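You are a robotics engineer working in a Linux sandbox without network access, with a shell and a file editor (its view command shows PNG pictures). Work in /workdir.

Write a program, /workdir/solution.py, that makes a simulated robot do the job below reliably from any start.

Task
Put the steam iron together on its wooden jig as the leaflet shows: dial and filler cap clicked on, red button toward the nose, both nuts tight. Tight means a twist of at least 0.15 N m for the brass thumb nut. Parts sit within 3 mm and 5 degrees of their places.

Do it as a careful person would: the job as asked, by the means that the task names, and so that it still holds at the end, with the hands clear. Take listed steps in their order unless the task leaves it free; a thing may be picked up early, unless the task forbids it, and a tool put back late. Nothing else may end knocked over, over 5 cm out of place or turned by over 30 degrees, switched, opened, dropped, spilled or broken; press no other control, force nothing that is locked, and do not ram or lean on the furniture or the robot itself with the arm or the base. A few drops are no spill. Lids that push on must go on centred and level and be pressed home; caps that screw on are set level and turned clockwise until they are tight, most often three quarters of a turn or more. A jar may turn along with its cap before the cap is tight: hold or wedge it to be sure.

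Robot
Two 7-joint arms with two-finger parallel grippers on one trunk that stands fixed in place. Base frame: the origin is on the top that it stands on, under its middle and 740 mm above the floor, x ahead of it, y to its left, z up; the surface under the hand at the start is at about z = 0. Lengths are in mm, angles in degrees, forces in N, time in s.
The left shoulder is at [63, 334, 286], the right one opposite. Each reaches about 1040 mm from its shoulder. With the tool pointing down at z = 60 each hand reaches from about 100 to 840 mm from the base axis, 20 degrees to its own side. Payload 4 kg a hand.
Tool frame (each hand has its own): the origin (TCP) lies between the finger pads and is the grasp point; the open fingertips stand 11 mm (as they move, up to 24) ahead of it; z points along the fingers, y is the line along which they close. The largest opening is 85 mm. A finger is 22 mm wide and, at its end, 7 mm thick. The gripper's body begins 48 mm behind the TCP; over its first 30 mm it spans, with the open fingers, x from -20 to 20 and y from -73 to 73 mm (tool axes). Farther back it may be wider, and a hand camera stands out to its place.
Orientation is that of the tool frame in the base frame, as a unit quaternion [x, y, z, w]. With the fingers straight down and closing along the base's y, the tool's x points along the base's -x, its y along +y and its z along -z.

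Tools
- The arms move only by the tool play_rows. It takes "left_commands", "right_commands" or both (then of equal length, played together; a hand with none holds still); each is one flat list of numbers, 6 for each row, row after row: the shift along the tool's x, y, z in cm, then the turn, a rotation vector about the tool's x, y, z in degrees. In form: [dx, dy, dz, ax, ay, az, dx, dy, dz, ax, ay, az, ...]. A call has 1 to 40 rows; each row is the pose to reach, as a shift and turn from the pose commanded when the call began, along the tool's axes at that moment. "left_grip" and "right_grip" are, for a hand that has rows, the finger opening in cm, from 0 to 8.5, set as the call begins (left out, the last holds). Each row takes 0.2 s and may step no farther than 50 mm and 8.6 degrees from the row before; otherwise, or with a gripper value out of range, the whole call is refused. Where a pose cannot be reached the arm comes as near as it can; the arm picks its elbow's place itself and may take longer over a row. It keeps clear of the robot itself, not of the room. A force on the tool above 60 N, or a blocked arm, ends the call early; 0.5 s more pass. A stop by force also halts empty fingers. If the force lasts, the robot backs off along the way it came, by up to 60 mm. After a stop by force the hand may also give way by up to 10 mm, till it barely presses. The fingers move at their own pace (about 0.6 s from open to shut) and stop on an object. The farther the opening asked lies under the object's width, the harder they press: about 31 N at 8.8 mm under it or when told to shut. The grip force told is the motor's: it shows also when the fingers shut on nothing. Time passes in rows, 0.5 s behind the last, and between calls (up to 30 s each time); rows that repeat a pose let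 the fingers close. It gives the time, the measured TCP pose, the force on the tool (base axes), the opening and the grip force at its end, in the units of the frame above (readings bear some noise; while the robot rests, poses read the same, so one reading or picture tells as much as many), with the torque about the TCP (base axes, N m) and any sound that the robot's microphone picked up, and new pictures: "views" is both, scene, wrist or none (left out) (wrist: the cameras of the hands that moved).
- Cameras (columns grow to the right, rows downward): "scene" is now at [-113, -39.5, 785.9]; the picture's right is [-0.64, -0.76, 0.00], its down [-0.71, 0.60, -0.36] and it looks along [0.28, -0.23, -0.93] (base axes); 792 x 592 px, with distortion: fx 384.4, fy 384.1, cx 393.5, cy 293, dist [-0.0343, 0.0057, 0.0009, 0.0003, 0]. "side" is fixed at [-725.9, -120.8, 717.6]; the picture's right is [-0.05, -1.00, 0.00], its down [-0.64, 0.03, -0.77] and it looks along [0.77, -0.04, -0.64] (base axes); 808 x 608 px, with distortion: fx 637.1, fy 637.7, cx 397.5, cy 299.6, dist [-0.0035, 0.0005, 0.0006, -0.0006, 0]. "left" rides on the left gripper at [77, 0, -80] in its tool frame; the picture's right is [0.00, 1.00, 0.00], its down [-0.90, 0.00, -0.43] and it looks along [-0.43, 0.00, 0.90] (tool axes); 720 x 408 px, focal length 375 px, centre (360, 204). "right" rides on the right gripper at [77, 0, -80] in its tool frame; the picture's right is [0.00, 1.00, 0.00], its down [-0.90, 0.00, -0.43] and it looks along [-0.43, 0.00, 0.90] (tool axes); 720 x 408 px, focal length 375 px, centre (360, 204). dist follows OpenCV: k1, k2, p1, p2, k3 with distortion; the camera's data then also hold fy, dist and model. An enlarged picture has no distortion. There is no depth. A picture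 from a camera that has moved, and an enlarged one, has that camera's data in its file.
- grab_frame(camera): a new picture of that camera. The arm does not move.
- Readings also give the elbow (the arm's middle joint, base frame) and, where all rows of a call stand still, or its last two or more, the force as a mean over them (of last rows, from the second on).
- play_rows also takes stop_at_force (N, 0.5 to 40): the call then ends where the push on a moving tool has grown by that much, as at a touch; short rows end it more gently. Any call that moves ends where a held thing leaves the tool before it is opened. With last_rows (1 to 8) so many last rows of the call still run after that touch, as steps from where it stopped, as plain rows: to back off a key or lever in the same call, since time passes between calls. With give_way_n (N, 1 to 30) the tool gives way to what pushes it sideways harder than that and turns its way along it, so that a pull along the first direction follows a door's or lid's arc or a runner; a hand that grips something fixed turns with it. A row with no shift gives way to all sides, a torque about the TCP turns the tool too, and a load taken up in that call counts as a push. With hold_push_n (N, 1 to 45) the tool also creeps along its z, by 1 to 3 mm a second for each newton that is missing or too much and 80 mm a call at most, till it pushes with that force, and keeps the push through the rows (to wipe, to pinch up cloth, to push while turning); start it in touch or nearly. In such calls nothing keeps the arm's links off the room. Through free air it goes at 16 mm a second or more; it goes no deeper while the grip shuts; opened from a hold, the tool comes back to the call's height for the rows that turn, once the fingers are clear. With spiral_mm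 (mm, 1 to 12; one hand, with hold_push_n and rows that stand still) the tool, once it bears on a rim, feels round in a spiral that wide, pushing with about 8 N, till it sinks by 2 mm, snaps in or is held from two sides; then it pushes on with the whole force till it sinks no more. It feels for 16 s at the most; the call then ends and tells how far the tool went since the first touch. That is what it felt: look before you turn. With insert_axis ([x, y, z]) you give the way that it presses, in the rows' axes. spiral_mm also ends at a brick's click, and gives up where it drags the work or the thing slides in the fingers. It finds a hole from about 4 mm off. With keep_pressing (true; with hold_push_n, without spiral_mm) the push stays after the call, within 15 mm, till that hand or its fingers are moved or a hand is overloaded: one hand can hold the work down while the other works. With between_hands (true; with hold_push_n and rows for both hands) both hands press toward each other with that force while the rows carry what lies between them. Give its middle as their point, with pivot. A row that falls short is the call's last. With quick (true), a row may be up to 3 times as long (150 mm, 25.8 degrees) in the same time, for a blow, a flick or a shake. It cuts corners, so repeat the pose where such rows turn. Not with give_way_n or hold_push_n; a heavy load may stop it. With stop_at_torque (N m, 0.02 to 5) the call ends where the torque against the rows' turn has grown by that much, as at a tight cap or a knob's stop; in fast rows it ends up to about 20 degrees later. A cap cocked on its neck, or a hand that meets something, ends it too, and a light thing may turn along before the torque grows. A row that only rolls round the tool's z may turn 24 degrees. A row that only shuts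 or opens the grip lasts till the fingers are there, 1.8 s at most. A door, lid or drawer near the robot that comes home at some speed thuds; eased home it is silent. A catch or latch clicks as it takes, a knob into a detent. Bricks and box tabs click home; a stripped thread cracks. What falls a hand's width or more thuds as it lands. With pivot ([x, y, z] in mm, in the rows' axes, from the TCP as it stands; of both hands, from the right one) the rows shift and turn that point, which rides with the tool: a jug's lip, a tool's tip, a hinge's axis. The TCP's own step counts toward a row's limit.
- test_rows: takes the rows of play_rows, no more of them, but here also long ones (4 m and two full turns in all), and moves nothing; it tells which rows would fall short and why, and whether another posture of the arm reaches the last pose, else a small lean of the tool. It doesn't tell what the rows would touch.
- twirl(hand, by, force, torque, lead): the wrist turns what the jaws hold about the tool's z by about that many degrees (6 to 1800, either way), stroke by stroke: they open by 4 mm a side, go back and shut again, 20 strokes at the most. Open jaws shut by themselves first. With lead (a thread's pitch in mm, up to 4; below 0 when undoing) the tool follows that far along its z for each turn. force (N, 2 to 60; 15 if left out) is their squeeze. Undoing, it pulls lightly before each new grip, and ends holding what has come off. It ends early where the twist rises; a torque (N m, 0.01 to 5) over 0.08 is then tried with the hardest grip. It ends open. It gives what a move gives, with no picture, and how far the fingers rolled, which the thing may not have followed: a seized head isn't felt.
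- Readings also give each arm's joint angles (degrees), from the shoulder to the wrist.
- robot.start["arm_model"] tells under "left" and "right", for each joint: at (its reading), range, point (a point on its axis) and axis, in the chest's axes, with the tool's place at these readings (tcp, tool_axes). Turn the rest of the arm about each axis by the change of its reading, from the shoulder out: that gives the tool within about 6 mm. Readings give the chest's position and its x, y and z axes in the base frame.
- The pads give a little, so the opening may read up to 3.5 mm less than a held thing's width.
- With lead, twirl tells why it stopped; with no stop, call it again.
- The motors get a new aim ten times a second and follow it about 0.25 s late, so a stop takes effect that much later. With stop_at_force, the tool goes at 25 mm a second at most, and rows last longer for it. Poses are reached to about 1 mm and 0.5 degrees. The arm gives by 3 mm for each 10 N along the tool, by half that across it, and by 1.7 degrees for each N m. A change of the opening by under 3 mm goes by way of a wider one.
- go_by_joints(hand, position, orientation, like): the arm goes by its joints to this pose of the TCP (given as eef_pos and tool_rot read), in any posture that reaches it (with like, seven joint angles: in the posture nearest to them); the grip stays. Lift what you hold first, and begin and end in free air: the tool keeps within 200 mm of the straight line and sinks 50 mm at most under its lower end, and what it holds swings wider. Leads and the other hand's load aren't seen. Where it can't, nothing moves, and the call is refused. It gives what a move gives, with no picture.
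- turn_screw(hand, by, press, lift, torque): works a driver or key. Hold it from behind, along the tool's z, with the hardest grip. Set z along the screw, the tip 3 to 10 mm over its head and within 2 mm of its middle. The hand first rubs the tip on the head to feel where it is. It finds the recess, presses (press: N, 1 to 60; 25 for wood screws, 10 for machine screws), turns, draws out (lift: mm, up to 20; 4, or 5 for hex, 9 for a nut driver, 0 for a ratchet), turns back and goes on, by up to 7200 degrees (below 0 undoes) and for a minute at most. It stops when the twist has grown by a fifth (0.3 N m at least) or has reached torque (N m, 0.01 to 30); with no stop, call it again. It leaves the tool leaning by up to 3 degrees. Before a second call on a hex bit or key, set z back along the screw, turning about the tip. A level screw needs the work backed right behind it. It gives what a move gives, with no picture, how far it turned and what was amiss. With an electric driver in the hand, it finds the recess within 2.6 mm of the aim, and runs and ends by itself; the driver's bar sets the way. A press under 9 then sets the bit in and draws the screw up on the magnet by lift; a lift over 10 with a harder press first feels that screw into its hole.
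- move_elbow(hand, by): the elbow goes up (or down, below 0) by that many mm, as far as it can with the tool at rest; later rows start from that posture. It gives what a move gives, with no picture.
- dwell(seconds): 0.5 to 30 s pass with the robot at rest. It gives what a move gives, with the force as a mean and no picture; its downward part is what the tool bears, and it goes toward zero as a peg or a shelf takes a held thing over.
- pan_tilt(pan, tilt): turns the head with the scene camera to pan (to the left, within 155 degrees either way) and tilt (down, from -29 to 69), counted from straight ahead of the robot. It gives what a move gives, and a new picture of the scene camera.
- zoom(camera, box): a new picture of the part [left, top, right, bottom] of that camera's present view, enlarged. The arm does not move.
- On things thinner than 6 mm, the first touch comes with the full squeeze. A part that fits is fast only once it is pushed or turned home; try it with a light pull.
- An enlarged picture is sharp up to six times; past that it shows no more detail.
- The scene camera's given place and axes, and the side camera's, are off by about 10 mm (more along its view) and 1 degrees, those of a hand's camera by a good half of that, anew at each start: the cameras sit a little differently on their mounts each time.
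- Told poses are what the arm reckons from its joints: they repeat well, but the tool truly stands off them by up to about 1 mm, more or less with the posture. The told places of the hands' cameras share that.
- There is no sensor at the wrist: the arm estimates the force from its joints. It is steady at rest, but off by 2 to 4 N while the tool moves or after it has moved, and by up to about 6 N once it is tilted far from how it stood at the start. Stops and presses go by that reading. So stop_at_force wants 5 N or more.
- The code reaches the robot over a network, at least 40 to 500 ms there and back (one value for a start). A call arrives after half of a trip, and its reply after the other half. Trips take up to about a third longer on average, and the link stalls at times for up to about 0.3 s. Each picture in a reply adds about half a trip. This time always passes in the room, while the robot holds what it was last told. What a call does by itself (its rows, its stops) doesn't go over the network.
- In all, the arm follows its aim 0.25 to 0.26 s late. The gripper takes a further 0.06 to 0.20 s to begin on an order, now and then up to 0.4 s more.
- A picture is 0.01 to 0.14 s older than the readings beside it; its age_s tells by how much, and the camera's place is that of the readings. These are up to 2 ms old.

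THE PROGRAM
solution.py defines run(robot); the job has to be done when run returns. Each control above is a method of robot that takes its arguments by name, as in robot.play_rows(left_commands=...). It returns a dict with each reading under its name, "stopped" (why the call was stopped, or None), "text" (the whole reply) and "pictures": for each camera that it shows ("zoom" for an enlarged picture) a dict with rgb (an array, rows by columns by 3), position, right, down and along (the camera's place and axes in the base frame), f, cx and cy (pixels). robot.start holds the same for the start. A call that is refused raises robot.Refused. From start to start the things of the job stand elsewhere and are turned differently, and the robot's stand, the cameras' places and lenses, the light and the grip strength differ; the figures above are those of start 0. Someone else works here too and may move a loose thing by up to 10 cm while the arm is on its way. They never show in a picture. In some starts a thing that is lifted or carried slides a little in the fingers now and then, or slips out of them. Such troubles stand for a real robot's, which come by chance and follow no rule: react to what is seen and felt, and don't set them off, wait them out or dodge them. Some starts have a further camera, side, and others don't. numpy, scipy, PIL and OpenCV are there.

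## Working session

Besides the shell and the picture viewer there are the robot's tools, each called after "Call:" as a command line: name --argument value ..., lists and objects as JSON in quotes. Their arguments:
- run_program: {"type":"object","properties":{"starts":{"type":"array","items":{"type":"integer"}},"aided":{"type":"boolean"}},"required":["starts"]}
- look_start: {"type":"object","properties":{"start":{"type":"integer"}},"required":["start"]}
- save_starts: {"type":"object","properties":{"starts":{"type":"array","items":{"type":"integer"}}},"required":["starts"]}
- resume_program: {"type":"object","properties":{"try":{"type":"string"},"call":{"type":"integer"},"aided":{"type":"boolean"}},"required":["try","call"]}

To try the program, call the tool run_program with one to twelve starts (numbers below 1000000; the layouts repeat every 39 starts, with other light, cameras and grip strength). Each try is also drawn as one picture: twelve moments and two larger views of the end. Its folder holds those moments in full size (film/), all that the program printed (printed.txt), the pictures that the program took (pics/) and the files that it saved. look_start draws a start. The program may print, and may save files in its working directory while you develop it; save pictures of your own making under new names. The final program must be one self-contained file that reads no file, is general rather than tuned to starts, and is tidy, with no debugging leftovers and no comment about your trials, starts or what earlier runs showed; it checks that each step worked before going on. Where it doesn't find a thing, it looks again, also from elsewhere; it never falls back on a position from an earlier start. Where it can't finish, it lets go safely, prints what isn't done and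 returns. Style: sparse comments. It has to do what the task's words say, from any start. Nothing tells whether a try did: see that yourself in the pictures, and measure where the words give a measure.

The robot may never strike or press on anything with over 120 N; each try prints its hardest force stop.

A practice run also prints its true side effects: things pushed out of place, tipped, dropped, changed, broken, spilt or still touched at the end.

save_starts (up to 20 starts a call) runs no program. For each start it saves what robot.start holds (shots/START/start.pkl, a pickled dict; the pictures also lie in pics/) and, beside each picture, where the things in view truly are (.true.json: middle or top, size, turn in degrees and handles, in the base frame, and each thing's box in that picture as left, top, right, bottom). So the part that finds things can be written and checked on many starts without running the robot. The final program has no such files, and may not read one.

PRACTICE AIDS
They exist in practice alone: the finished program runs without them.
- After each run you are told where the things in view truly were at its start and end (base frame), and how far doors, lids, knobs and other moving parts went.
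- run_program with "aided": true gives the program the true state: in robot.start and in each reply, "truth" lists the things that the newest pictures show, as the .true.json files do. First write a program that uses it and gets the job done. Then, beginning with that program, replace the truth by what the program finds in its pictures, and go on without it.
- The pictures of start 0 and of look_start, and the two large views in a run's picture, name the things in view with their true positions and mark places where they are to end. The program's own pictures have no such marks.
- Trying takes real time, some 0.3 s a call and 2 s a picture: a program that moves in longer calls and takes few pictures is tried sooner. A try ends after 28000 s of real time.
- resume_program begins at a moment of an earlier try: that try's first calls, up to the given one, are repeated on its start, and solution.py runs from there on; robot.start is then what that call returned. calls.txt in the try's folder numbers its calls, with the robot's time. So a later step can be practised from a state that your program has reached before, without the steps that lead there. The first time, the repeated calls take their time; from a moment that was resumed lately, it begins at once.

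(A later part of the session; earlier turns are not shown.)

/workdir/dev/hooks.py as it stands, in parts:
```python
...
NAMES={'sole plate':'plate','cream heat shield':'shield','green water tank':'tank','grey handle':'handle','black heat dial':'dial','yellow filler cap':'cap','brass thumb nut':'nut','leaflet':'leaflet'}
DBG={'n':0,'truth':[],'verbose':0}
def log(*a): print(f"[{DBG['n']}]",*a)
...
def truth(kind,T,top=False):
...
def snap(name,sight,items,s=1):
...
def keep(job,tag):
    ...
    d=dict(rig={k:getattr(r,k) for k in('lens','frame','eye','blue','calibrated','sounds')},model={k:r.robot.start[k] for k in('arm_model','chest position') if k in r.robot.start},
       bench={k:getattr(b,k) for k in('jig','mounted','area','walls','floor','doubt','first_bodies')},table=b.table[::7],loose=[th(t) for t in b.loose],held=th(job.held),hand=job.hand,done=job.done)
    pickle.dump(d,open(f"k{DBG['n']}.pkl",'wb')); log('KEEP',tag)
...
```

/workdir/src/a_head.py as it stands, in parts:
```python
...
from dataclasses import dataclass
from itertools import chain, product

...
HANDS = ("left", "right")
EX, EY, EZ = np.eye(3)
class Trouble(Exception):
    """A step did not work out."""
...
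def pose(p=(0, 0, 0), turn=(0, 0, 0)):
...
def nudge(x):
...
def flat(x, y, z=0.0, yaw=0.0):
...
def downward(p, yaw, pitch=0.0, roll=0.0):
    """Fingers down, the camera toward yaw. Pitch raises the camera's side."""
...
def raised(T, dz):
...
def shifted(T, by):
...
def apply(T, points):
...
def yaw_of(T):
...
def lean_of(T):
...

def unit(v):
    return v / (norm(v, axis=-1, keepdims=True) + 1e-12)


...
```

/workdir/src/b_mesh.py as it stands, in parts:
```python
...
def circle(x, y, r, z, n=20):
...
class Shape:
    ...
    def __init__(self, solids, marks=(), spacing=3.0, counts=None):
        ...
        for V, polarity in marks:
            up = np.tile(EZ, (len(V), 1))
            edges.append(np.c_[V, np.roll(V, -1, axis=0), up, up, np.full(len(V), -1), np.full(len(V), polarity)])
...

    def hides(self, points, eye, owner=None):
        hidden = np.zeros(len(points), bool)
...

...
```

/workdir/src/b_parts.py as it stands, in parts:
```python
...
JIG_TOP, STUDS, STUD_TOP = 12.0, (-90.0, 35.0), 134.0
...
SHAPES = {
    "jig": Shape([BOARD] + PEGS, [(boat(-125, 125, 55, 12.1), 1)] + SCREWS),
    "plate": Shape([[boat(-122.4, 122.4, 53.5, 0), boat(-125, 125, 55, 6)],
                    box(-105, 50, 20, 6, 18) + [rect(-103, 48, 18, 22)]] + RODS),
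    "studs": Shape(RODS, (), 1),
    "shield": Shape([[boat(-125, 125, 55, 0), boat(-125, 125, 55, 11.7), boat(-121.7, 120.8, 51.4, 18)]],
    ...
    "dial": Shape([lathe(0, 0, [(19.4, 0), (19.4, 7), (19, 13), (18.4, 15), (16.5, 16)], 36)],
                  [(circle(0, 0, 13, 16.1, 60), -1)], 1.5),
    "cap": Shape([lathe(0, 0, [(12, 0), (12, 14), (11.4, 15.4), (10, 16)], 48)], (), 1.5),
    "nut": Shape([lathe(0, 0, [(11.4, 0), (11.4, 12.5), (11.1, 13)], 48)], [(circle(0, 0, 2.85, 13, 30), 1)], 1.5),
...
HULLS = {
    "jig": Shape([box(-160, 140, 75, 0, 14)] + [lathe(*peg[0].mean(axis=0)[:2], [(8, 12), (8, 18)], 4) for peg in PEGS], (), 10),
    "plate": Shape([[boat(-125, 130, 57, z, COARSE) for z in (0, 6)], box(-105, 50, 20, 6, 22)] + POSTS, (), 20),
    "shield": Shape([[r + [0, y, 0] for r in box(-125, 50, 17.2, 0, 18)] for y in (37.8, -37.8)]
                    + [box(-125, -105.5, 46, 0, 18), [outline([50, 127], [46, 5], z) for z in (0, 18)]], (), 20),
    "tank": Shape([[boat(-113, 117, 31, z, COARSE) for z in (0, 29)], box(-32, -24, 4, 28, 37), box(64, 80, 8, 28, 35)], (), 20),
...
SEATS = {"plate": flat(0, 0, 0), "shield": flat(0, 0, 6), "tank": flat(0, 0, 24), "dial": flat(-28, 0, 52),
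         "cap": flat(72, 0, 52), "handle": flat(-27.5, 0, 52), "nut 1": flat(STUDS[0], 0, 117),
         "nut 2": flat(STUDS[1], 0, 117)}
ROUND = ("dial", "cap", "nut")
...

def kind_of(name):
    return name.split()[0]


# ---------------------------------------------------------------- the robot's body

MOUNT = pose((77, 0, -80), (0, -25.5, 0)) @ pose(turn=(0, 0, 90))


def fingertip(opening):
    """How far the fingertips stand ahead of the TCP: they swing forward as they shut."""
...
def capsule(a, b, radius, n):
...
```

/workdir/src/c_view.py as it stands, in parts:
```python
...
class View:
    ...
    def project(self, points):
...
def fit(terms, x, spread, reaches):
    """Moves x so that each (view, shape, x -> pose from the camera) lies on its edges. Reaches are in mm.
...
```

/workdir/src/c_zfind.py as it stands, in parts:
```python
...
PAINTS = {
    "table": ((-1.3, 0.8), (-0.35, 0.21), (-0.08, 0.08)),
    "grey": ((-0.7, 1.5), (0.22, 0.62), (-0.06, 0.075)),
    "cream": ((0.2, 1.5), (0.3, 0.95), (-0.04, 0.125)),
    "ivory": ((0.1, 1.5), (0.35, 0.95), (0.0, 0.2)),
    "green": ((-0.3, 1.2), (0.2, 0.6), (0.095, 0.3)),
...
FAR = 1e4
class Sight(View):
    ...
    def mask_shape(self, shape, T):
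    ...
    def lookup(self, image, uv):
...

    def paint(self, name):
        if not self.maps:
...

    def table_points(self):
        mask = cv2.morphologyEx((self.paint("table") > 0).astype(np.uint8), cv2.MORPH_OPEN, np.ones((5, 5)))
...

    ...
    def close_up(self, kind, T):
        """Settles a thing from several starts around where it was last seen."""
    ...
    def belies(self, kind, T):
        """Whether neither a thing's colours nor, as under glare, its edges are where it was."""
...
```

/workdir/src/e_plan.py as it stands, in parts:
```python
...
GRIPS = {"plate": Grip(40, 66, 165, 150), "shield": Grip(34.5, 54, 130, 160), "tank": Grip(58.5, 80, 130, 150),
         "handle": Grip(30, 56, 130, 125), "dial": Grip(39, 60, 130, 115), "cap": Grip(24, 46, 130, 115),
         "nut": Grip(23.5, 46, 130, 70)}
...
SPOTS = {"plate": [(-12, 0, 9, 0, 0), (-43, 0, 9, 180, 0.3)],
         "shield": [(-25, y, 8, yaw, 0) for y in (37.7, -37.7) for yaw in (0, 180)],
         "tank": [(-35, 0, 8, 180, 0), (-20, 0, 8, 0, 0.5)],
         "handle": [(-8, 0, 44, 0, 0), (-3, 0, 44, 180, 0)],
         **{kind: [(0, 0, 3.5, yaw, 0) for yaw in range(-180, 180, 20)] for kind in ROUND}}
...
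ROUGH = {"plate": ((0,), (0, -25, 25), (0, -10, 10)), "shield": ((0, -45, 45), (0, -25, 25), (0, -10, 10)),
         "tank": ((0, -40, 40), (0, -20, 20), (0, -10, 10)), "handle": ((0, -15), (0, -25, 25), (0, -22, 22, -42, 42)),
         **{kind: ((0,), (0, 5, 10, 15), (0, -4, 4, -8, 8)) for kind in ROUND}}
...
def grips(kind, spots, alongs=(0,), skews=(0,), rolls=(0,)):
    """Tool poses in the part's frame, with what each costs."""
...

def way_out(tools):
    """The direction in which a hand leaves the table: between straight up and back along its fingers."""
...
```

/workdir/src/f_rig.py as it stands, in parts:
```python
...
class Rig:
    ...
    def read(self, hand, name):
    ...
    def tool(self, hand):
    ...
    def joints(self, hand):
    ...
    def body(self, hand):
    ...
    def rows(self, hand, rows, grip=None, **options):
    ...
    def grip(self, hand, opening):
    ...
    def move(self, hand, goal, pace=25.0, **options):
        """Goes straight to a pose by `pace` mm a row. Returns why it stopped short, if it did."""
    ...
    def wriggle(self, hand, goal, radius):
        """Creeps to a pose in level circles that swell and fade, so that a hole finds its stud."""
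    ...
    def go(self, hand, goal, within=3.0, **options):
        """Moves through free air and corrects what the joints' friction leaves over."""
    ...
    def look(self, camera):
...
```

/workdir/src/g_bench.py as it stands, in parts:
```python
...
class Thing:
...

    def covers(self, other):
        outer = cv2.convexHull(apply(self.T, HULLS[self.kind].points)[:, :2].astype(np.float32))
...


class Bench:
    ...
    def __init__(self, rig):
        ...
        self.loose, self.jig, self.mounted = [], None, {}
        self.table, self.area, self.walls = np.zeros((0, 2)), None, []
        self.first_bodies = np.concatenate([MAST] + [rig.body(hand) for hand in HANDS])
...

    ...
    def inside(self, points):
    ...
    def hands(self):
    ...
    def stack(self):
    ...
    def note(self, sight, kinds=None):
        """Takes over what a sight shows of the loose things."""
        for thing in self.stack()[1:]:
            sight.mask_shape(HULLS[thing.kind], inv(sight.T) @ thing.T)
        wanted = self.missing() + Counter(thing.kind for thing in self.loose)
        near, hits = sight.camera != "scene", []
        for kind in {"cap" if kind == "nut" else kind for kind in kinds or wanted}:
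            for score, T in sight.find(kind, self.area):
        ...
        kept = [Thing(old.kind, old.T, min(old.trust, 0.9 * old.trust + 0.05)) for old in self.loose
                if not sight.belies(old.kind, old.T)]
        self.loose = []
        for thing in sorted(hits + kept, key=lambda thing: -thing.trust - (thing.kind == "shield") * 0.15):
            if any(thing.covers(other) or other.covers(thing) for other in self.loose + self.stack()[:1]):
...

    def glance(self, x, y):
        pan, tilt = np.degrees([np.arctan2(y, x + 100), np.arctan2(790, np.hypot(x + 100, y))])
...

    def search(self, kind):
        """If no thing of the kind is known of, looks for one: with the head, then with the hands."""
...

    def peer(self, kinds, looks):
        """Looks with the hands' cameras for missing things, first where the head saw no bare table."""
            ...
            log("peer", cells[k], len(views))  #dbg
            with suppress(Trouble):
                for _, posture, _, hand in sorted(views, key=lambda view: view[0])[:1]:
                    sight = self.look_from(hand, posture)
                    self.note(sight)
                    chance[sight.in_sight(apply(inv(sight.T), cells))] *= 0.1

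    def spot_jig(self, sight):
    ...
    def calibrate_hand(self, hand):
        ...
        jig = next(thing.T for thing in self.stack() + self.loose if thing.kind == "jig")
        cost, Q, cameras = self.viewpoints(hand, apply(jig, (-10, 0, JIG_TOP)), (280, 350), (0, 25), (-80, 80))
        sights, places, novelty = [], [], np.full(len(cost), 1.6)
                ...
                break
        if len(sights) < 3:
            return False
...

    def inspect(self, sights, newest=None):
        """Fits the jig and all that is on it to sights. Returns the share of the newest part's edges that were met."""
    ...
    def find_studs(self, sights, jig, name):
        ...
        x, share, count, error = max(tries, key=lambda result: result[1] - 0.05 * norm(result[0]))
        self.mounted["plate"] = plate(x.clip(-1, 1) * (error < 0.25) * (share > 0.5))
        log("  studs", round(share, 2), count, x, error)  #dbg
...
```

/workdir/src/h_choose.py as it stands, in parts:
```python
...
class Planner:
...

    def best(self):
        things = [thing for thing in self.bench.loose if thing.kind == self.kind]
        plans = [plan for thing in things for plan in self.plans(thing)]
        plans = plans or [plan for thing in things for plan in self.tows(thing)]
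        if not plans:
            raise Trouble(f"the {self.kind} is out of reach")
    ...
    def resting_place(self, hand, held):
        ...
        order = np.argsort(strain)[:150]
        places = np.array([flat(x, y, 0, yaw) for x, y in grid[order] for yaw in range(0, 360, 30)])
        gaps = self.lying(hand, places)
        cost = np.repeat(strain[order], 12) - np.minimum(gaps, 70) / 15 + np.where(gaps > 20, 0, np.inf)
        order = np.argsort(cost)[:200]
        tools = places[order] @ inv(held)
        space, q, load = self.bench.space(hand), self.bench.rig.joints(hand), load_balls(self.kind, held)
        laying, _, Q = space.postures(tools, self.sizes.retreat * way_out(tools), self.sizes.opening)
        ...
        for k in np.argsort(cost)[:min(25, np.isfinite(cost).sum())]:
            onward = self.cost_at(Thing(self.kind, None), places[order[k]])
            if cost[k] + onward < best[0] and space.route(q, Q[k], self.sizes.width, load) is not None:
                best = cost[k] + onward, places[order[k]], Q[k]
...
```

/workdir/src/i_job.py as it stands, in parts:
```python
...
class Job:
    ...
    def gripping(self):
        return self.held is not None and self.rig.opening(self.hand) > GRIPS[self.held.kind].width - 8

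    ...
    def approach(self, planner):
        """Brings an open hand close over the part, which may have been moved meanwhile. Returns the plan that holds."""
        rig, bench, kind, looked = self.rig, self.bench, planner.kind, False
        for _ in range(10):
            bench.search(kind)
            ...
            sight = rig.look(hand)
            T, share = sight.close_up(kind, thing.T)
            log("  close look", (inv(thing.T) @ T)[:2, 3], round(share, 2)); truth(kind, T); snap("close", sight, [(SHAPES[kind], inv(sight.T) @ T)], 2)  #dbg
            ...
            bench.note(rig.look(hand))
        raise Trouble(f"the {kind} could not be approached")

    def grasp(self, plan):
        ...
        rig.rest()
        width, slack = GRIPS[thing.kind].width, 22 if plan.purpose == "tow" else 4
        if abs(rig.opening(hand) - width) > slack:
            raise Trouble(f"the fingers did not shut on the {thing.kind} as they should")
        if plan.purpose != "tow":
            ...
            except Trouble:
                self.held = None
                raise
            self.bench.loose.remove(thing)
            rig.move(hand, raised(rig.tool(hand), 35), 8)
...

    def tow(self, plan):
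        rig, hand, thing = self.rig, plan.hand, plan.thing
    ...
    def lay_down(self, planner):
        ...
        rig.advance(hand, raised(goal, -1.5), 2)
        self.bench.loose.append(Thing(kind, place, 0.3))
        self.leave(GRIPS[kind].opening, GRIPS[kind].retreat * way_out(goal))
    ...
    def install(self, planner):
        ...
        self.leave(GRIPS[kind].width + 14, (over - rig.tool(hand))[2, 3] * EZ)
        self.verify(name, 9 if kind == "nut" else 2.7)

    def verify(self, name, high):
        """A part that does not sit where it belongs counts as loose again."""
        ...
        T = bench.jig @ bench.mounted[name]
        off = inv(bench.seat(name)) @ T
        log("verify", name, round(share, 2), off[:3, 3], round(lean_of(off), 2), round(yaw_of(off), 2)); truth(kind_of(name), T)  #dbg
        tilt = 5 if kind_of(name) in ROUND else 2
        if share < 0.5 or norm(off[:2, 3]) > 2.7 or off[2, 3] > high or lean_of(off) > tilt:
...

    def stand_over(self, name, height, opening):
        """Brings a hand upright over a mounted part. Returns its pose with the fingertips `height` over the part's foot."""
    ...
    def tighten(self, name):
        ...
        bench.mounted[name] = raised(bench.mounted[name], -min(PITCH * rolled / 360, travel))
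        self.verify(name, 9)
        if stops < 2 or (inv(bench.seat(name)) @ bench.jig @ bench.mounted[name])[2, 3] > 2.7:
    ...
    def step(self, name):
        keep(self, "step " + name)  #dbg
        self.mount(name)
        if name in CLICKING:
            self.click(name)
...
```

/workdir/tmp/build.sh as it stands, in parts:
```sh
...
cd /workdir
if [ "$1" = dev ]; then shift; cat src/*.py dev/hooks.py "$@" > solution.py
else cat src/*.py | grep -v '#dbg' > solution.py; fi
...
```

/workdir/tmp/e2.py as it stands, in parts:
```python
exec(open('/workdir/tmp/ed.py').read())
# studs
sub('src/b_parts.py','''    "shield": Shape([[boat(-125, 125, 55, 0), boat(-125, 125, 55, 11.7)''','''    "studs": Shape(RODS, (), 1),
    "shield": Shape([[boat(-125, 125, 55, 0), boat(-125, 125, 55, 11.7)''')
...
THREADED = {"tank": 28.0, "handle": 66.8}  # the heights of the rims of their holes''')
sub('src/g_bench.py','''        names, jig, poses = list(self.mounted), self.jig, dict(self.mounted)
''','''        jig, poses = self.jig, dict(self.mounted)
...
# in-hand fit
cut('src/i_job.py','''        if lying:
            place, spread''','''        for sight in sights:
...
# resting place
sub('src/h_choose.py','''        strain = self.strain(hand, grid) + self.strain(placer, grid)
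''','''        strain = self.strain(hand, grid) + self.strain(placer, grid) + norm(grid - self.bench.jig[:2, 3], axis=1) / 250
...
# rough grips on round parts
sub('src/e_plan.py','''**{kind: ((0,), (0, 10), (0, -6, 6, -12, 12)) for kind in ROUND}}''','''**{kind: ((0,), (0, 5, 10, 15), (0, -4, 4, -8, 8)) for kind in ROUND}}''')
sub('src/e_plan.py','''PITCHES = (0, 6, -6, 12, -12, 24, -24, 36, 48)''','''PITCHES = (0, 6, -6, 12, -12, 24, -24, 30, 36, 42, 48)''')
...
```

View /workdir/tmp/v.png

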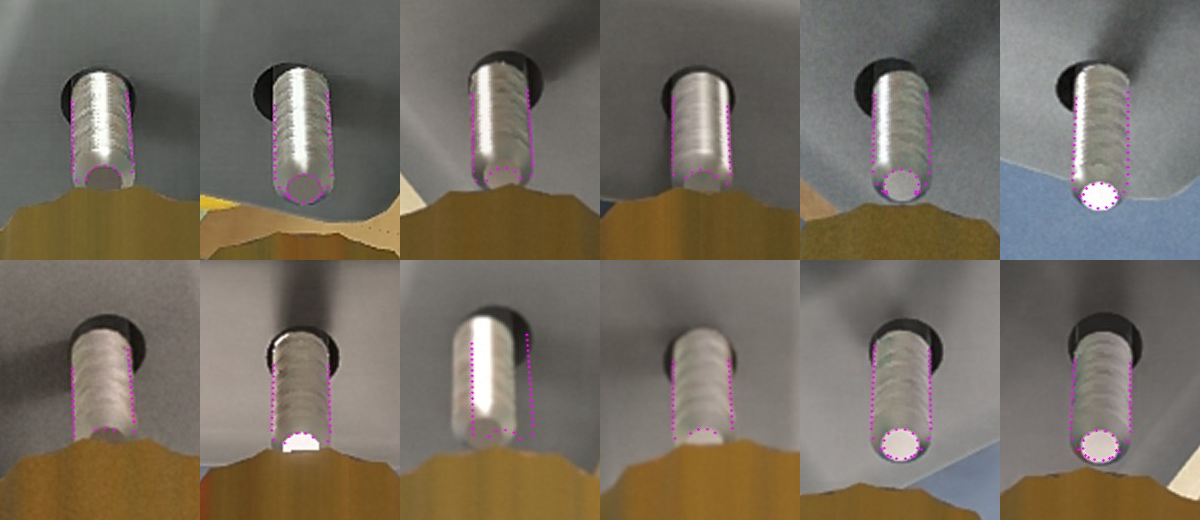

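```bash
cd /workdir && cp -r src tmp/src_before_recovery && cat > tmp/e3.py <<'E'
exec(open('/workdir/tmp/ed.py').read())
sub('src/g_bench.py','plate(x.clip(-1, 1) * (error < 0.25) * (share > 0.5))','plate(x.clip(-1.2, 1.2) * (error < 0.25) * (share > 0.65))')
sub('src/a_head.py','from itertools import chain, product','from itertools import chain, islice, product')
# shapes
sub('src/b_mesh.py','up = np.tile(EZ, (len(V), 1))','up = np.tile(EZ if V[0, 2] > 0 else -EZ, (len(V), 1))')
sub('src/b_mesh.py','''    def hides(self''','''    def holds(self, points):
        return np.any([(points @ normals.T < offsets).all(axis=-1) for normals, offsets in self.planes], axis=0)

    def hides(self''')
sub('src/b_parts.py','[(circle(0, 0, 13, 16.1, 60), -1)], 1.5)','[(circle(0, 0, 13, 16.1, 60), -1), (circle(0, 0, 4.2, 0), 0)], 1.5)')
sub('src/b_parts.py','(10, 16)], 48)], (), 1.5)','(10, 16)], 48)], [(circle(0, 0, 7.8, 0, 30), 0)], 1.5)')
sub('src/b_parts.py','''def kind_of(name):
    return name.split()[0]
''','''def kind_of(name):
    return name.split()[0]


def flesh(kind):
    """Points spread through a part's body."""
    shape = SHAPES[kind]
    points = np.random.default_rng(0).uniform(shape.points.min(axis=0), shape.points.max(axis=0), (8000, 3))
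    return points[shape.holds(points) & HULLS[kind].holds(points)][:150]
''')
# colours
cut('src/c_zfind.py','''    def paint(self, name):''','''    def table_points(self)''','''    def tones(self):
        if "tones" not in self.maps:
            r, g, b = np.log((self.soft + 4) / self.blue).transpose(2, 0, 1)
            self.maps["tones"] = np.stack([(r + g + b) / 3, r - b, g - (r + b) / 2], axis=2).astype(np.float32)
        return self.maps["tones"]

    def paint(self, name):
        if name not in self.maps:
            low, high = np.array(PAINTS[name], float).T
            self.maps[name] = (cv2.inRange(self.tones(), low, high) // 127).astype(np.int8) - 1
        return self.maps[name] * (self.depth == FAR)

    def tones_of(self, kind, T):
        uv = self.project(apply(T, flesh(kind)))
        return self.lookup(self.tones(), uv)[self.lookup(self.paint("table"), uv) < 0]

    def likeness(self, samples):
        """For each pixel how much it looks like the samples, from 0 to 1; a third where the robot is in the way."""
        scale = np.array([0.5, 0.06, 0.03]) + 0.4 * samples.std(axis=0)
        distance = KDTree(samples / scale).query(self.tones() / scale, [3], distance_upper_bound=4)[0][..., 0]
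        return np.where(self.depth == FAR, np.exp(-distance ** 2 / 2), 1 / 3)

''')
open('src/c_zlocate.py','w').write('''

# ---------------------------------------------------------------- finding a part that lies any way up

LIES = {"handle": (0, 90, -90), "dial": (0, 90, 180), "cap": (0, 90, 180), "nut": (0, 90)}


def tumbled(x):
    """Poses for rows of x, y, z, yaw, pitch, roll."""
    T = np.tile(np.eye(4), (len(x), 1, 1))
    T[:, :3, :3], T[:, :3, 3] = Rotation.from_euler("ZYX", x[:, 3:], degrees=True).as_matrix(), x[:, :3]
    return T


def fit_freely(sights, kind, T, reaches, spread):
    """Returns the pose, the share of its edges that were met, and their number."""
    middle = pose(flesh(kind).mean(axis=0))
    terms = [(s, SHAPES[kind], lambda x, back=inv(s.T) @ T @ middle: back @ nudge(x) @ inv(middle)) for s in sights]
    x, share, count, _ = fit(terms, np.zeros(6), [spread] * 6, reaches)
    return T @ middle @ nudge(x) @ inv(middle), share, count


class Volume:
    """The room around a place, weighed by whether all sights show a part's colours there."""

    def __init__(self, kind, sights, samples, place):
        self.kind, self.step = kind, 3 if kind in ROUND else 5
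        self.body, self.random = flesh(kind), np.random.default_rng(0)
        self.middle = self.body.mean(axis=0)
        self.corner = np.r_[place[:2] - 220, -1.5 * self.step]
        self.cells = np.mgrid[0:440:self.step, 0:440:self.step, 0:200:self.step].transpose(1, 2, 3, 0) + self.corner
        votes = [0.1 + s.lookup(s.likeness(samples), s.project(self.cells)) for s in sights]
        self.weights = np.where(self.cells[..., 2] < 0, -1, np.prod(votes, axis=0) ** (2 / len(votes)))

    def rule_out(self, kind, T):
        likely = self.weights > 0.15
        self.weights[likely] *= np.where(HULLS[kind].holds(apply(inv(T), self.cells[likely])), -0.3, 1)

    def rate(self, x):
        T = tumbled(x)
        points = (self.body[:70] - self.middle) @ T[:, :3, :3].transpose(0, 2, 1) + T[:, None, :3, 3]
        i = np.clip((points - self.corner) / self.step + 0.5, 0, np.array(self.weights.shape) - 1).astype(int)
        return self.weights[i[..., 0], i[..., 1], i[..., 2]].mean(axis=1) - x[:, 2] / 1500

    def guesses(self):
        """For each way of lying and each heading, the pose that fills the likely room best."""
        chance = np.maximum(self.weights.ravel(), 0) ** 4
        seeds = self.cells.reshape(-1, 3)[self.random.choice(len(chance), 3000, p=chance / chance.sum())]
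        size = norm(self.body - self.middle, axis=1).mean()
        for roll, yaw in product(LIES.get(self.kind, (0,)), range(0, 360, 45)):
            centre, spread = np.array([yaw, 0, roll]), np.array([15, 10, 10])
            x = np.c_[seeds + self.random.normal(0, 0.4, seeds.shape) * [size, size, 20], np.tile(centre, (len(seeds), 1))]
            for share in (1, 0.7, 0.5, 0.35, 0.25, 0.15, 0.1):
                x = x + share * self.random.normal(0, np.r_[[size / 4] * 3, spread], x.shape)
                x = np.repeat(x[np.argsort(-self.rate(x) + norm((x[:, 3:] - centre) / spread, axis=1) / 80)[:60]], 15, axis=0)
            yield tumbled(x[:1])[0] @ pose(-self.middle)
''')
# bench
sub('src/g_bench.py','''    def covers(self, other):''','''    @property
    def askew(self):
        return lean_of(self.T) > 1 or self.T[2, 3] > 2

    def covers(self, other):''')
sub('src/g_bench.py','''        self.table, self.area, self.walls''','''        self.tones, self.lost = {}, {}
        self.table, self.area, self.walls''')
cut('src/g_bench.py','''        for thing in self.stack()[1:]:
            sight.mask_shape''','''        for kind in {"cap"''','''        askew = [thing for thing in self.loose if thing.askew]
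        for thing in self.stack()[1:] + askew:
            sight.mask_shape(HULLS[thing.kind], inv(sight.T) @ thing.T)
        wanted = self.missing() + Counter(thing.kind for thing in self.loose if not thing.askew)
        near, hits = sight.camera != "scene", []
''')
sub('src/g_bench.py','''                if not sight.belies(old.kind, old.T)]
        self.loose = []
''','''                if not old.askew and not sight.belies(old.kind, old.T)]
        self.loose = askew
''')
sub('src/g_bench.py','''    def glance(self, x, y):''','''    def tour(self, hand, target, distances, pitches, aside=(0,)):
        """Sights of a point from sides as unlike each other as the arm allows."""
        cost, Q, cameras = self.viewpoints(hand, target, distances, pitches, aside)
        novelty, aims = np.full(len(cost), 1.6), (inv(cameras) @ pose(target))[:, 0, 3]
        for attempt in range(min(8, len(cost))):
            k = (cost / 8 + np.abs(Q - self.rig.joints(hand)).max(axis=1) / 200 - novelty
                 + (aims * (-1) ** attempt > 1)).argmin()
            novelty = np.minimum(novelty, norm(cameras[:, :3, :3] - cameras[k, :3, :3], axis=(1, 2)))
            cost[k] = np.inf
            with suppress(Trouble):
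                yield self.look_from(hand, Q[k])

    def glance(self, x, y):''')
cut('src/g_bench.py','''        cost, Q, cameras = self.viewpoints(hand, apply(jig, (-10''','''        if len(sights) < 3:''','''        sights, places = [], []
        for sight in self.tour(hand, apply(jig, (-10, 0, JIG_TOP)), (280, 350), (0, 25), (-80, 80)):
            place = self.spot_jig(sight)
            if place is not None:
                sights.append(sight)
                places.append(place)
            if len(sights) == 5:
                break
''')
cut('src/g_bench.py','''    def search(self, kind):''','''    def peer(self''','''    def knows(self, kind):
        """A part that was lost has to be found again even if its twin is at hand."""
        return self.missing()[kind] < (1 if kind in self.lost else self.missing()[kind] + any(t.kind == kind for t in self.loose))

    def search(self, kind):
        """If a part is missing, looks for it: with the head, then with the hands."""
        if self.knows(kind):
            return
        self.floor, self.table = 150.0, np.zeros((0, 2))
        try:
            for hand in HANDS:
                self.park(hand, capsule((0, 0, 600), self.jig[:3, 3], 150, 8))
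            for sight in self.scan():
                self.table = np.r_[self.table, sight.table_points()]
                self.note(sight)
            for shift in ((0, 0), (280, 0), (-280, 0), (0, 280), (0, -280)) if kind in self.lost else ():
                if not self.knows(kind) and self.inside(self.lost[kind] + shift) > -100:
                    self.locate(kind, self.lost[kind] + shift)
            if not self.knows(kind):
                self.peer([kind], 10)
        finally:
            self.floor = 0.0
        if not any(thing.kind == kind for thing in self.loose):
            raise Trouble(f"no {kind} was found")
        self.lost.pop(kind, None)

    def locate(self, kind, place):
        """Looks from several sides for a part that may lie near a place any way up, or on top of something."""
        target, ways = np.r_[place, 25], ((300, 370), (0, -12))
        hand = max(self.hands(), key=lambda hand: len(self.viewpoints(hand, target, *ways)[0]))
        sights = list(islice(self.tour(hand, target, *ways), 4))
        dump(self, "locate", kind, place, sights)  #dbg
        if len(sights) > 1 and len(self.tones.get(kind, ())) > 10:
            self.make_out(kind, place, sights)

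    def make_out(self, kind, place, sights):
        volume = Volume(kind, sights, self.tones[kind], place)
        others = [thing for thing in self.stack() + self.loose if (kind, thing.kind) != ("cap", "nut")]
        for thing in others:
            volume.rule_out(thing.kind, thing.T)
        for sight in sights:
            sight.covers = [(SHAPES[thing.kind], inv(sight.T) @ thing.T) for thing in others if thing.kind != kind]
        for _ in range(3):
            reaches = (4, 3, 2, 1.5, 1) if kind in ROUND else (10, 7, 5, 3, 2, 1.5)
            fits = [fit_freely(sights, kind, T, reaches, 10) for T in volume.guesses()]
            T, share, count = max(fits, key=lambda result: (result[1] - 0.5) * result[2])
            log("  located", kind, T[:3, 3], round(yaw_of(T)), round(lean_of(T)), round(share, 2), count); truth(kind, T); [snap(f"loc{j}", s, [(SHAPES[kind], inv(s.T) @ T)], 1) for j, s in enumerate(sights)]  #dbg
            if share > 0.62 and count > 60:
                level = lean_of(T) < (9 if kind in ROUND else 2.5) and T[2, 3] < 4
                found = Thing(kind, flat(*T[:2, 3], 0, yaw_of(T)) if level else T)
                self.loose = [t for t in self.loose if t in others or not found.covers(t)] + [found]
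                return
            volume.rule_out(kind, T)

''')
sub('src/g_bench.py','''        return self.missing()[kind] < (1 if kind in self.lost else self.missing()[kind] + any(t.kind == kind for t in self.loose))''',
'''        return not self.missing()[kind] if kind in self.lost else any(thing.kind == kind for thing in self.loose)''')
sub('src/g_bench.py','''    def inspect(self, sights''','''    def sits(self, name, T):
        kind, off = kind_of(name), inv(self.seat(name)) @ T
        high = {"nut": 9, "dial": 6, "cap": 6}.get(kind, 2.7)
        straight = lean_of(off) < 5 if kind in ROUND else lean_of(off) < 2 and abs(yaw_of(off)) < 3
        return straight and norm(off[:2, 3]) < 2.7 and -5 < off[2, 3] < high

    def inspect(self, sights''')
# grips
sub('src/e_plan.py','''def way_out(tools):''','''def turning_grips(kind, T):
    """Holds all round a level line through a part at T, about which it can be turned upright."""
    axis = np.cross(EZ, T[:3, 2]) @ T[:3, :3]
    yaw = np.degrees(np.arctan2(axis[1], axis[0])) + 90
    pivots = [(64, 9, 90), (-63, 9, 90)] if kind == "handle" else [(0, 8, yaw)]
    return np.array([downward((x, 0, z), yaw + flip, pitch) @ pose((0, 0, depth - fingertip(GRIPS[kind].width)))
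                     for (x, z, yaw), flip, pitch, depth in product(pivots, (0, 180), range(-180, 180, 6), (2, 6))])


def as_laid(held):
    """How a part with this pose in the tool stands when the hand has tipped it as near to upright as it can."""
    pitch = np.degrees(np.arctan2(held[0, 2], -held[2, 2]))
    return downward((0, 0, 0), 0, np.clip(pitch, -40, 56)) @ held


def way_out(tools):''')
sub('src/h_choose.py','''    def best(self):
        things = [thing for thing in self.bench.loose if thing.kind == self.kind]
        plans = [plan for thing in things for plan in self.plans(thing)]
        plans = plans or [plan for thing in things for plan in self.tows(thing)]
''','''    def rescues(self, thing):
        """A part that lies askew is first stood upright on the table."""
        costs, holds = grips(self.kind, SPOTS[self.kind], ROUGH[self.kind][0])
        if lean_of(thing.T) > 35 and self.kind in LIES:
            holds = turning_grips(self.kind, thing.T)
            costs = np.array([lean_of(as_laid(inv(hold))) / 4 for hold in holds])
        tools, opening = thing.T @ holds, min(self.sizes.opening + 4, 85)
        costs = costs + 4 * (1 + tools[:, 2, 2]) + tools[:, 2, 3] / 4
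        for hand in self.at_seat:
            cost, Q = self.on_table(hand, thing, tools, opening)
            k = (cost + costs).argmin()
            if np.isfinite(cost[k]):
                yield Plan((cost + costs)[k], "rescue", hand, thing, holds[k], Q[k], opening)

    def best(self):
        things = [thing for thing in self.bench.loose if thing.kind == self.kind]
        plans = [plan for thing in things if thing.askew for plan in self.rescues(thing)]
        things = [thing for thing in things if not thing.askew]
        plans = plans or [plan for thing in things for plan in self.plans(thing)]
        plans = plans or [plan for thing in things for plan in self.tows(thing)]
''')
sub('src/h_choose.py','''        places = np.array([flat(x, y, 0, yaw) for x, y in grid[order] for yaw in range(0, 360, 30)])
''','''        lie = as_laid(held)
        lie = shifted(lie, -np.r_[lie[:2, 3], apply(lie, SHAPES[self.kind].points)[:, 2].min()])
        places = np.array([flat(x, y, 0, yaw) for x, y in grid[order] for yaw in range(0, 360, 30)]) @ lie
''')
sub('src/h_choose.py','''        tools = places[order] @ inv(held)
''','''        tools = raised(places[order] @ inv(held), 5)
''')
sub('src/h_choose.py','''            onward = self.cost_at(Thing(self.kind, None), places[order[k]])
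''','''            onward = self.cost_at(Thing(self.kind, None), levelled(places[order[k]]))
''')
sub('src/a_head.py','''def unit(v):''','''def levelled(T):
    return flat(*T[:2, 3], 0, yaw_of(T))


def unit(v):''')
sub('src/g_bench.py','flat(*T[:2, 3], 0, yaw_of(T)) if level else T','levelled(T) if level else T')
# job
sub('src/i_job.py','self.rig.opening(self.hand) > GRIPS[self.held.kind].width - 8','self.rig.opening(self.hand) > 12')
sub('src/i_job.py','''        rig, bench, kind, looked = self.rig, self.bench, planner.kind, False
        for _ in range(10):''','''        rig, bench, kind, looked, misses = self.rig, self.bench, planner.kind, False, 0
        for _ in range(14):''')
cut('src/i_job.py','''            T, share = sight.close_up(kind, thing.T)''','''        raise Trouble(f"the {kind} could not be approached")''','''            sight.covers = [(SHAPES[t.kind], inv(sight.T) @ t.T) for t in bench.stack()]
            T, share = fit_freely([sight], kind, thing.T, (3, 2, 1.5, 1), 1)[:2] if thing.askew else sight.close_up(kind, thing.T)
            log("  close look", (inv(thing.T) @ T)[:2, 3], round(share, 2)); truth(kind, T); snap("close", sight, [(SHAPES[kind], inv(sight.T) @ T)], 2)  #dbg
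            if share > (0.5 if thing.askew else 0.65):
                thing.T, bench.tones[kind] = T, sight.tones_of(kind, T)
                return plan
            bench.loose.remove(thing)
            rig.go(hand, shifted(goal, planner.sizes.retreat * way_out(goal)))
            misses += 1
            if thing.askew or misses % 2 == 0 and kind in bench.tones:
                bench.locate(kind, thing.T[:2, 3])
            else:
                bench.note(rig.look(hand))
''')
cut('src/i_job.py','''        width, slack = GRIPS''','''    def tow(self, plan):''','''        if abs(rig.opening(hand) - GRIPS[thing.kind].width) > (4 if plan.purpose in ("seat", "lay") else 22):
            self.bench.lost[thing.kind] = thing.T[:2, 3]
            raise Trouble(f"the fingers did not shut on the {thing.kind} as they should")

    def lift(self, plan):
        rig, hand, thing = self.rig, plan.hand, plan.thing
        start = rig.tool(hand)
        self.held = Thing(thing.kind, inv(start @ rig.eye[hand]) @ thing.T, 0.9)
        try:
            self.check_hold(lying=True)
        except Trouble:
            self.held = None
            raise
        self.bench.loose.remove(thing)
        rig.move(hand, raised(start, 35), 8)
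        rig.go(hand, shifted(start, GRIPS[thing.kind].retreat * way_out(start)), pace=15)
        self.check_hold()

    def rescue(self, plan):
        """Lifts a part that lies askew straight up, gently, since it may hang on the studs."""
        rig, hand, thing = self.rig, plan.hand, plan.thing
        self.held = Thing(thing.kind, inv(plan.grip @ rig.eye[hand]), 0.9)
        self.bench.loose.remove(thing)
        foot = apply(thing.T, HULLS[thing.kind].points)[:, 2].min()
        rig.wriggle(hand, raised(rig.tool(hand), np.clip(JIG_TOP + STUD_TOP + 15 - foot, 50, 160)), 1)
        with suppress(Trouble):
            self.check_hold()

''')
sub('src/i_job.py','''        with suppress(Trouble):
            self.check_hold()
        goal = place @ inv(self.in_tool())
''','''        with suppress(Trouble):
            self.check_hold()
        if not self.gripping():
            raise Trouble(f"the {kind} has left the fingers")
        goal = place @ inv(self.in_tool())
''')
sub('src/i_job.py','self.bench.loose.append(Thing(kind, place, 0.3))','self.bench.loose.append(Thing(kind, levelled(place), 0.3))')
sub('src/i_job.py','''        self.verify(name, 9 if kind == "nut" else 2.7)

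    def verify(self, name, high):''','''        self.verify(name)

    def verify(self, name):''')
cut('src/i_job.py','''        tilt = 5 if kind_of(name) in ROUND else 2''','''    def stand_over(self''','''        if share < 0.5 or not bench.sits(name, T):
            del bench.mounted[name]
            bench.lost[kind_of(name)] = T[:2, 3]
            raise Trouble(f"the {name} does not sit right")

    def mount(self, name):
        bench, planner = self.bench, Planner(self.bench, name)
        for _ in range(9):
            bench.search(planner.kind)
            for thing in bench.loose:
                if thing.kind == planner.kind and bench.sits(name, thing.T):
                    bench.loose.remove(thing)
                    seat = bench.seat(name)
                    bench.mounted[name] = inv(bench.jig) @ seat @ flat(*(inv(seat) @ thing.T)[:3, 3])
                    return
            plan = self.approach(planner)
            self.grasp(plan)
            {"tow": self.tow, "rescue": self.rescue}.get(plan.purpose, self.lift)(plan)
            if plan.purpose == "seat":
                return self.install(planner)
            if self.held is not None:
                self.lay_down(planner)
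        raise Trouble(f"the {name} could not be brought within reach")

''')
sub('src/i_job.py','''        off = inv(bench.seat(name)) @ T
        log("verify", name, round(share, 2), off''','''        off = inv(bench.seat(name)) @ T; log("verify", name, round(share, 2), off''')
sub('src/i_job.py','self.verify(name, 9)','self.verify(name)')
sub('src/i_job.py','''        self.mount(name)
        if name in CLICKING:''','''        if name not in self.bench.mounted:
            self.mount(name)
        if name in CLICKING:''')
sub('src/i_job.py','''        self.held = None
        with suppress(Trouble):
            if rig.read(hand, "finger_force")''','''        if self.held is not None:
            self.bench.lost[self.held.kind] = (rig.tool(hand) @ self.in_tool())[:2, 3]
        self.held = None
        with suppress(Trouble):
            if rig.read(hand, "finger_force")''')
sub('src/i_job.py','''            self.bench.lost[thing.kind] = thing.T[:2, 3]
            raise Trouble(f"the fingers did not shut''','''            raise Trouble(f"the fingers did not shut''')
sub('dev/hooks.py',"'floor','doubt','first_bodies')}","'floor','doubt','first_bodies','tones','lost')}")
open('dev/hooks.py','a').write('''def dump(b,name,kind,place,sights):
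    pickle.dump(dict(kind=kind,place=place,tones=b.tones.get(kind),truth=[t for t in DBG['truth'] if NAMES.get(t['name'])==kind],loose=[(t.kind,t.T) for t in b.loose],jig=b.jig,mounted=b.mounted,
        sights=[dict(jpg=cv2.imencode('.png',s.rgb)[1],T=s.T,f=s.f,centre=s.centre,blue=s.blue,depth=cv2.imencode('.png',s.depth.astype(np.uint16))[1]) for s in sights]),open(f"L{DBG['n']:04d}_{kind}.pkl",'wb'))
''')
E
python tmp/e3.py && cat > dev/drops.py <<'E'

def run(robot):
    import io,sys,traceback,time
    out=sys.stdout; sys.stdout=f=open('log.txt','w',buffering=1); t0=time.time()
    j=Job(robot); rng=np.random.default_rng(int(abs(robot.start['left_eef_pos'][0]*10)+abs(robot.start['right_eef_pos'][1]*10)))
    todo=set(SEATS); install=j.install
    def faulty(planner):
        name,kind,hand,rig,b=planner.name,planner.kind,j.hand,j.rig,j.bench
        if name not in todo: return install(planner)
        todo.discard(name)
        mode=rng.choice(['jig','jig','table'] if kind in('plate','shield','tank') else ['jig','table','table'])
        if mode=='table' and kind not in('plate','shield','tank'):
            place,Q=planner.resting_place(hand,j.in_tool()); b.travel(hand,Q,j.load())
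            turn=pose(turn=(rng.choice([-1,1])*rng.uniform(35,50),0,0) if kind=='handle' else (0,rng.uniform(-40,60),0))
            goal=raised(rig.tool(hand)@turn,-rng.uniform(0,40))
        elif mode=='table': goal=raised(rig.tool(hand)@pose(turn=(0,rng.uniform(-15,15),0)),30)
        else:
            turns=np.array([flat(0,0,0,y) for y in range(0,360 if kind in ROUND else 1,15)])
            cost,_,Q=planner.over_seat(hand,turns@inv(j.in_tool())); k=(cost+np.abs(Q-rig.joints(hand)).max(axis=1)/100).argmin()
            b.travel(hand,Q[k],j.load())
            goal=shifted(rig.tool(hand)@pose(turn=(0,0,rng.normal(0,12))),np.r_[rng.normal(0,22,2),5])
        rig.move(hand,goal)
        side=rng.normal(0,0.9,2); rig.rows(hand,[np.r_[side*k,0,0,0,0] for k in(1,2,3,3)],GRIPS[kind].width+14); rig.grip(hand,0)
        log('FORCED DROP',name,mode,rig.tool(hand)[:3,3]); keep(j,'drop')
        raise Trouble('forced drop')
    j.install=faulty; j.tighten=lambda name:None
    try: j.run()
    except Exception: traceback.print_exc(file=f)
    sys.stdout=out; L=open('log.txt').read().split('\n')
    print(' '.join(l[:70].replace('Setback: ','') for l in L if l.startswith(('Setback','Not done','The iron')) or 'Error' in l)[-500:],f'{time.time()-t0:.0f}s')
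E
tmp/build.sh dev dev/drops.py; python tmp/t9.py 19 15 | cut -c1-100; cat > tmp/t10.py <<'E'
exec(open('/workdir/tmp/t9.py').read().split("if __name__")[0])
rig,b=mk(3)
for name in SEATS:
    kind=kind_of(name); t=next(t for t in b.loose if t.kind==kind); T0=t.T; o=[]
    for roll,z in ([(90,19 if kind in('handle','dial') else 12),(-90,19)] if kind in LIES else [])+([(180,16)] if kind in('cap','dial') else [])+[(12,12)]:
        t.T=raised(T0,z)@pose(turn=(roll,0,0)); P=Planner(b,name); t0=time.time()
        try:
            p=min(P.rescues(t),key=lambda p:p.cost); b.loose.remove(t); pl,q=P.resting_place(p.hand,inv(p.grip)); b.loose.append(t)
            o.append(f'{roll}:{p.hand[0]} lean{lean_of(t.T@p.grip@np.diag([1,-1,-1,1])):.0f} rest{lean_of(pl):.0f} {time.time()-t0:.0f}s')
        except Exception as e: o.append(f'{roll}:{e!r}'[:50]); b.loose+=[t]*(t not in b.loose)
    print(name,o); b.loose.remove(t); b.mounted[name]=inv(b.jig)@b.seat(name)
E
python tmp/t10.py
```

```text
2031 solution.py
19 pl:L2 sh:R4 ta:L2 di:tL6[13]>L2 ca:R3 ha:R2 nu:L1 nu:L2 11s
15 pl:L1 sh:lR17>R1 ta:R2 di:L1 ca:L5 ha:lR19>L1 nu:L1 nu:L1 7s
plate ['12:l lean12 rest0 1s']
shield ['12:r lean12 rest0 2s']
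tank ['12:l lean12 rest0 1s']
dial ['90:l lean30 rest4 1s', '-90:l lean42 rest0 1s', '180:l lean42 rest82 1s', '12:l lean12 rest0 1s']
cap ['90:l lean48 rest0 1s', '-90:r lean24 rest26 1s', '180:l lean48 rest76 1s', '12:l lean12 rest0 1s']
handle ['90:r lean36 rest0 1s', '-90:l lean18 rest16 1s', '12:r lean12 rest0 1s']
nut 1 ['90:l lean54 rest0 1s', '-90:l lean42 rest0 1s', '12:l lean12 rest0 1s']
nut 2 ['90:r lean18 rest52 1s', '-90:r lean18 rest32 1s', '12:r lean17 rest0 1s']
```

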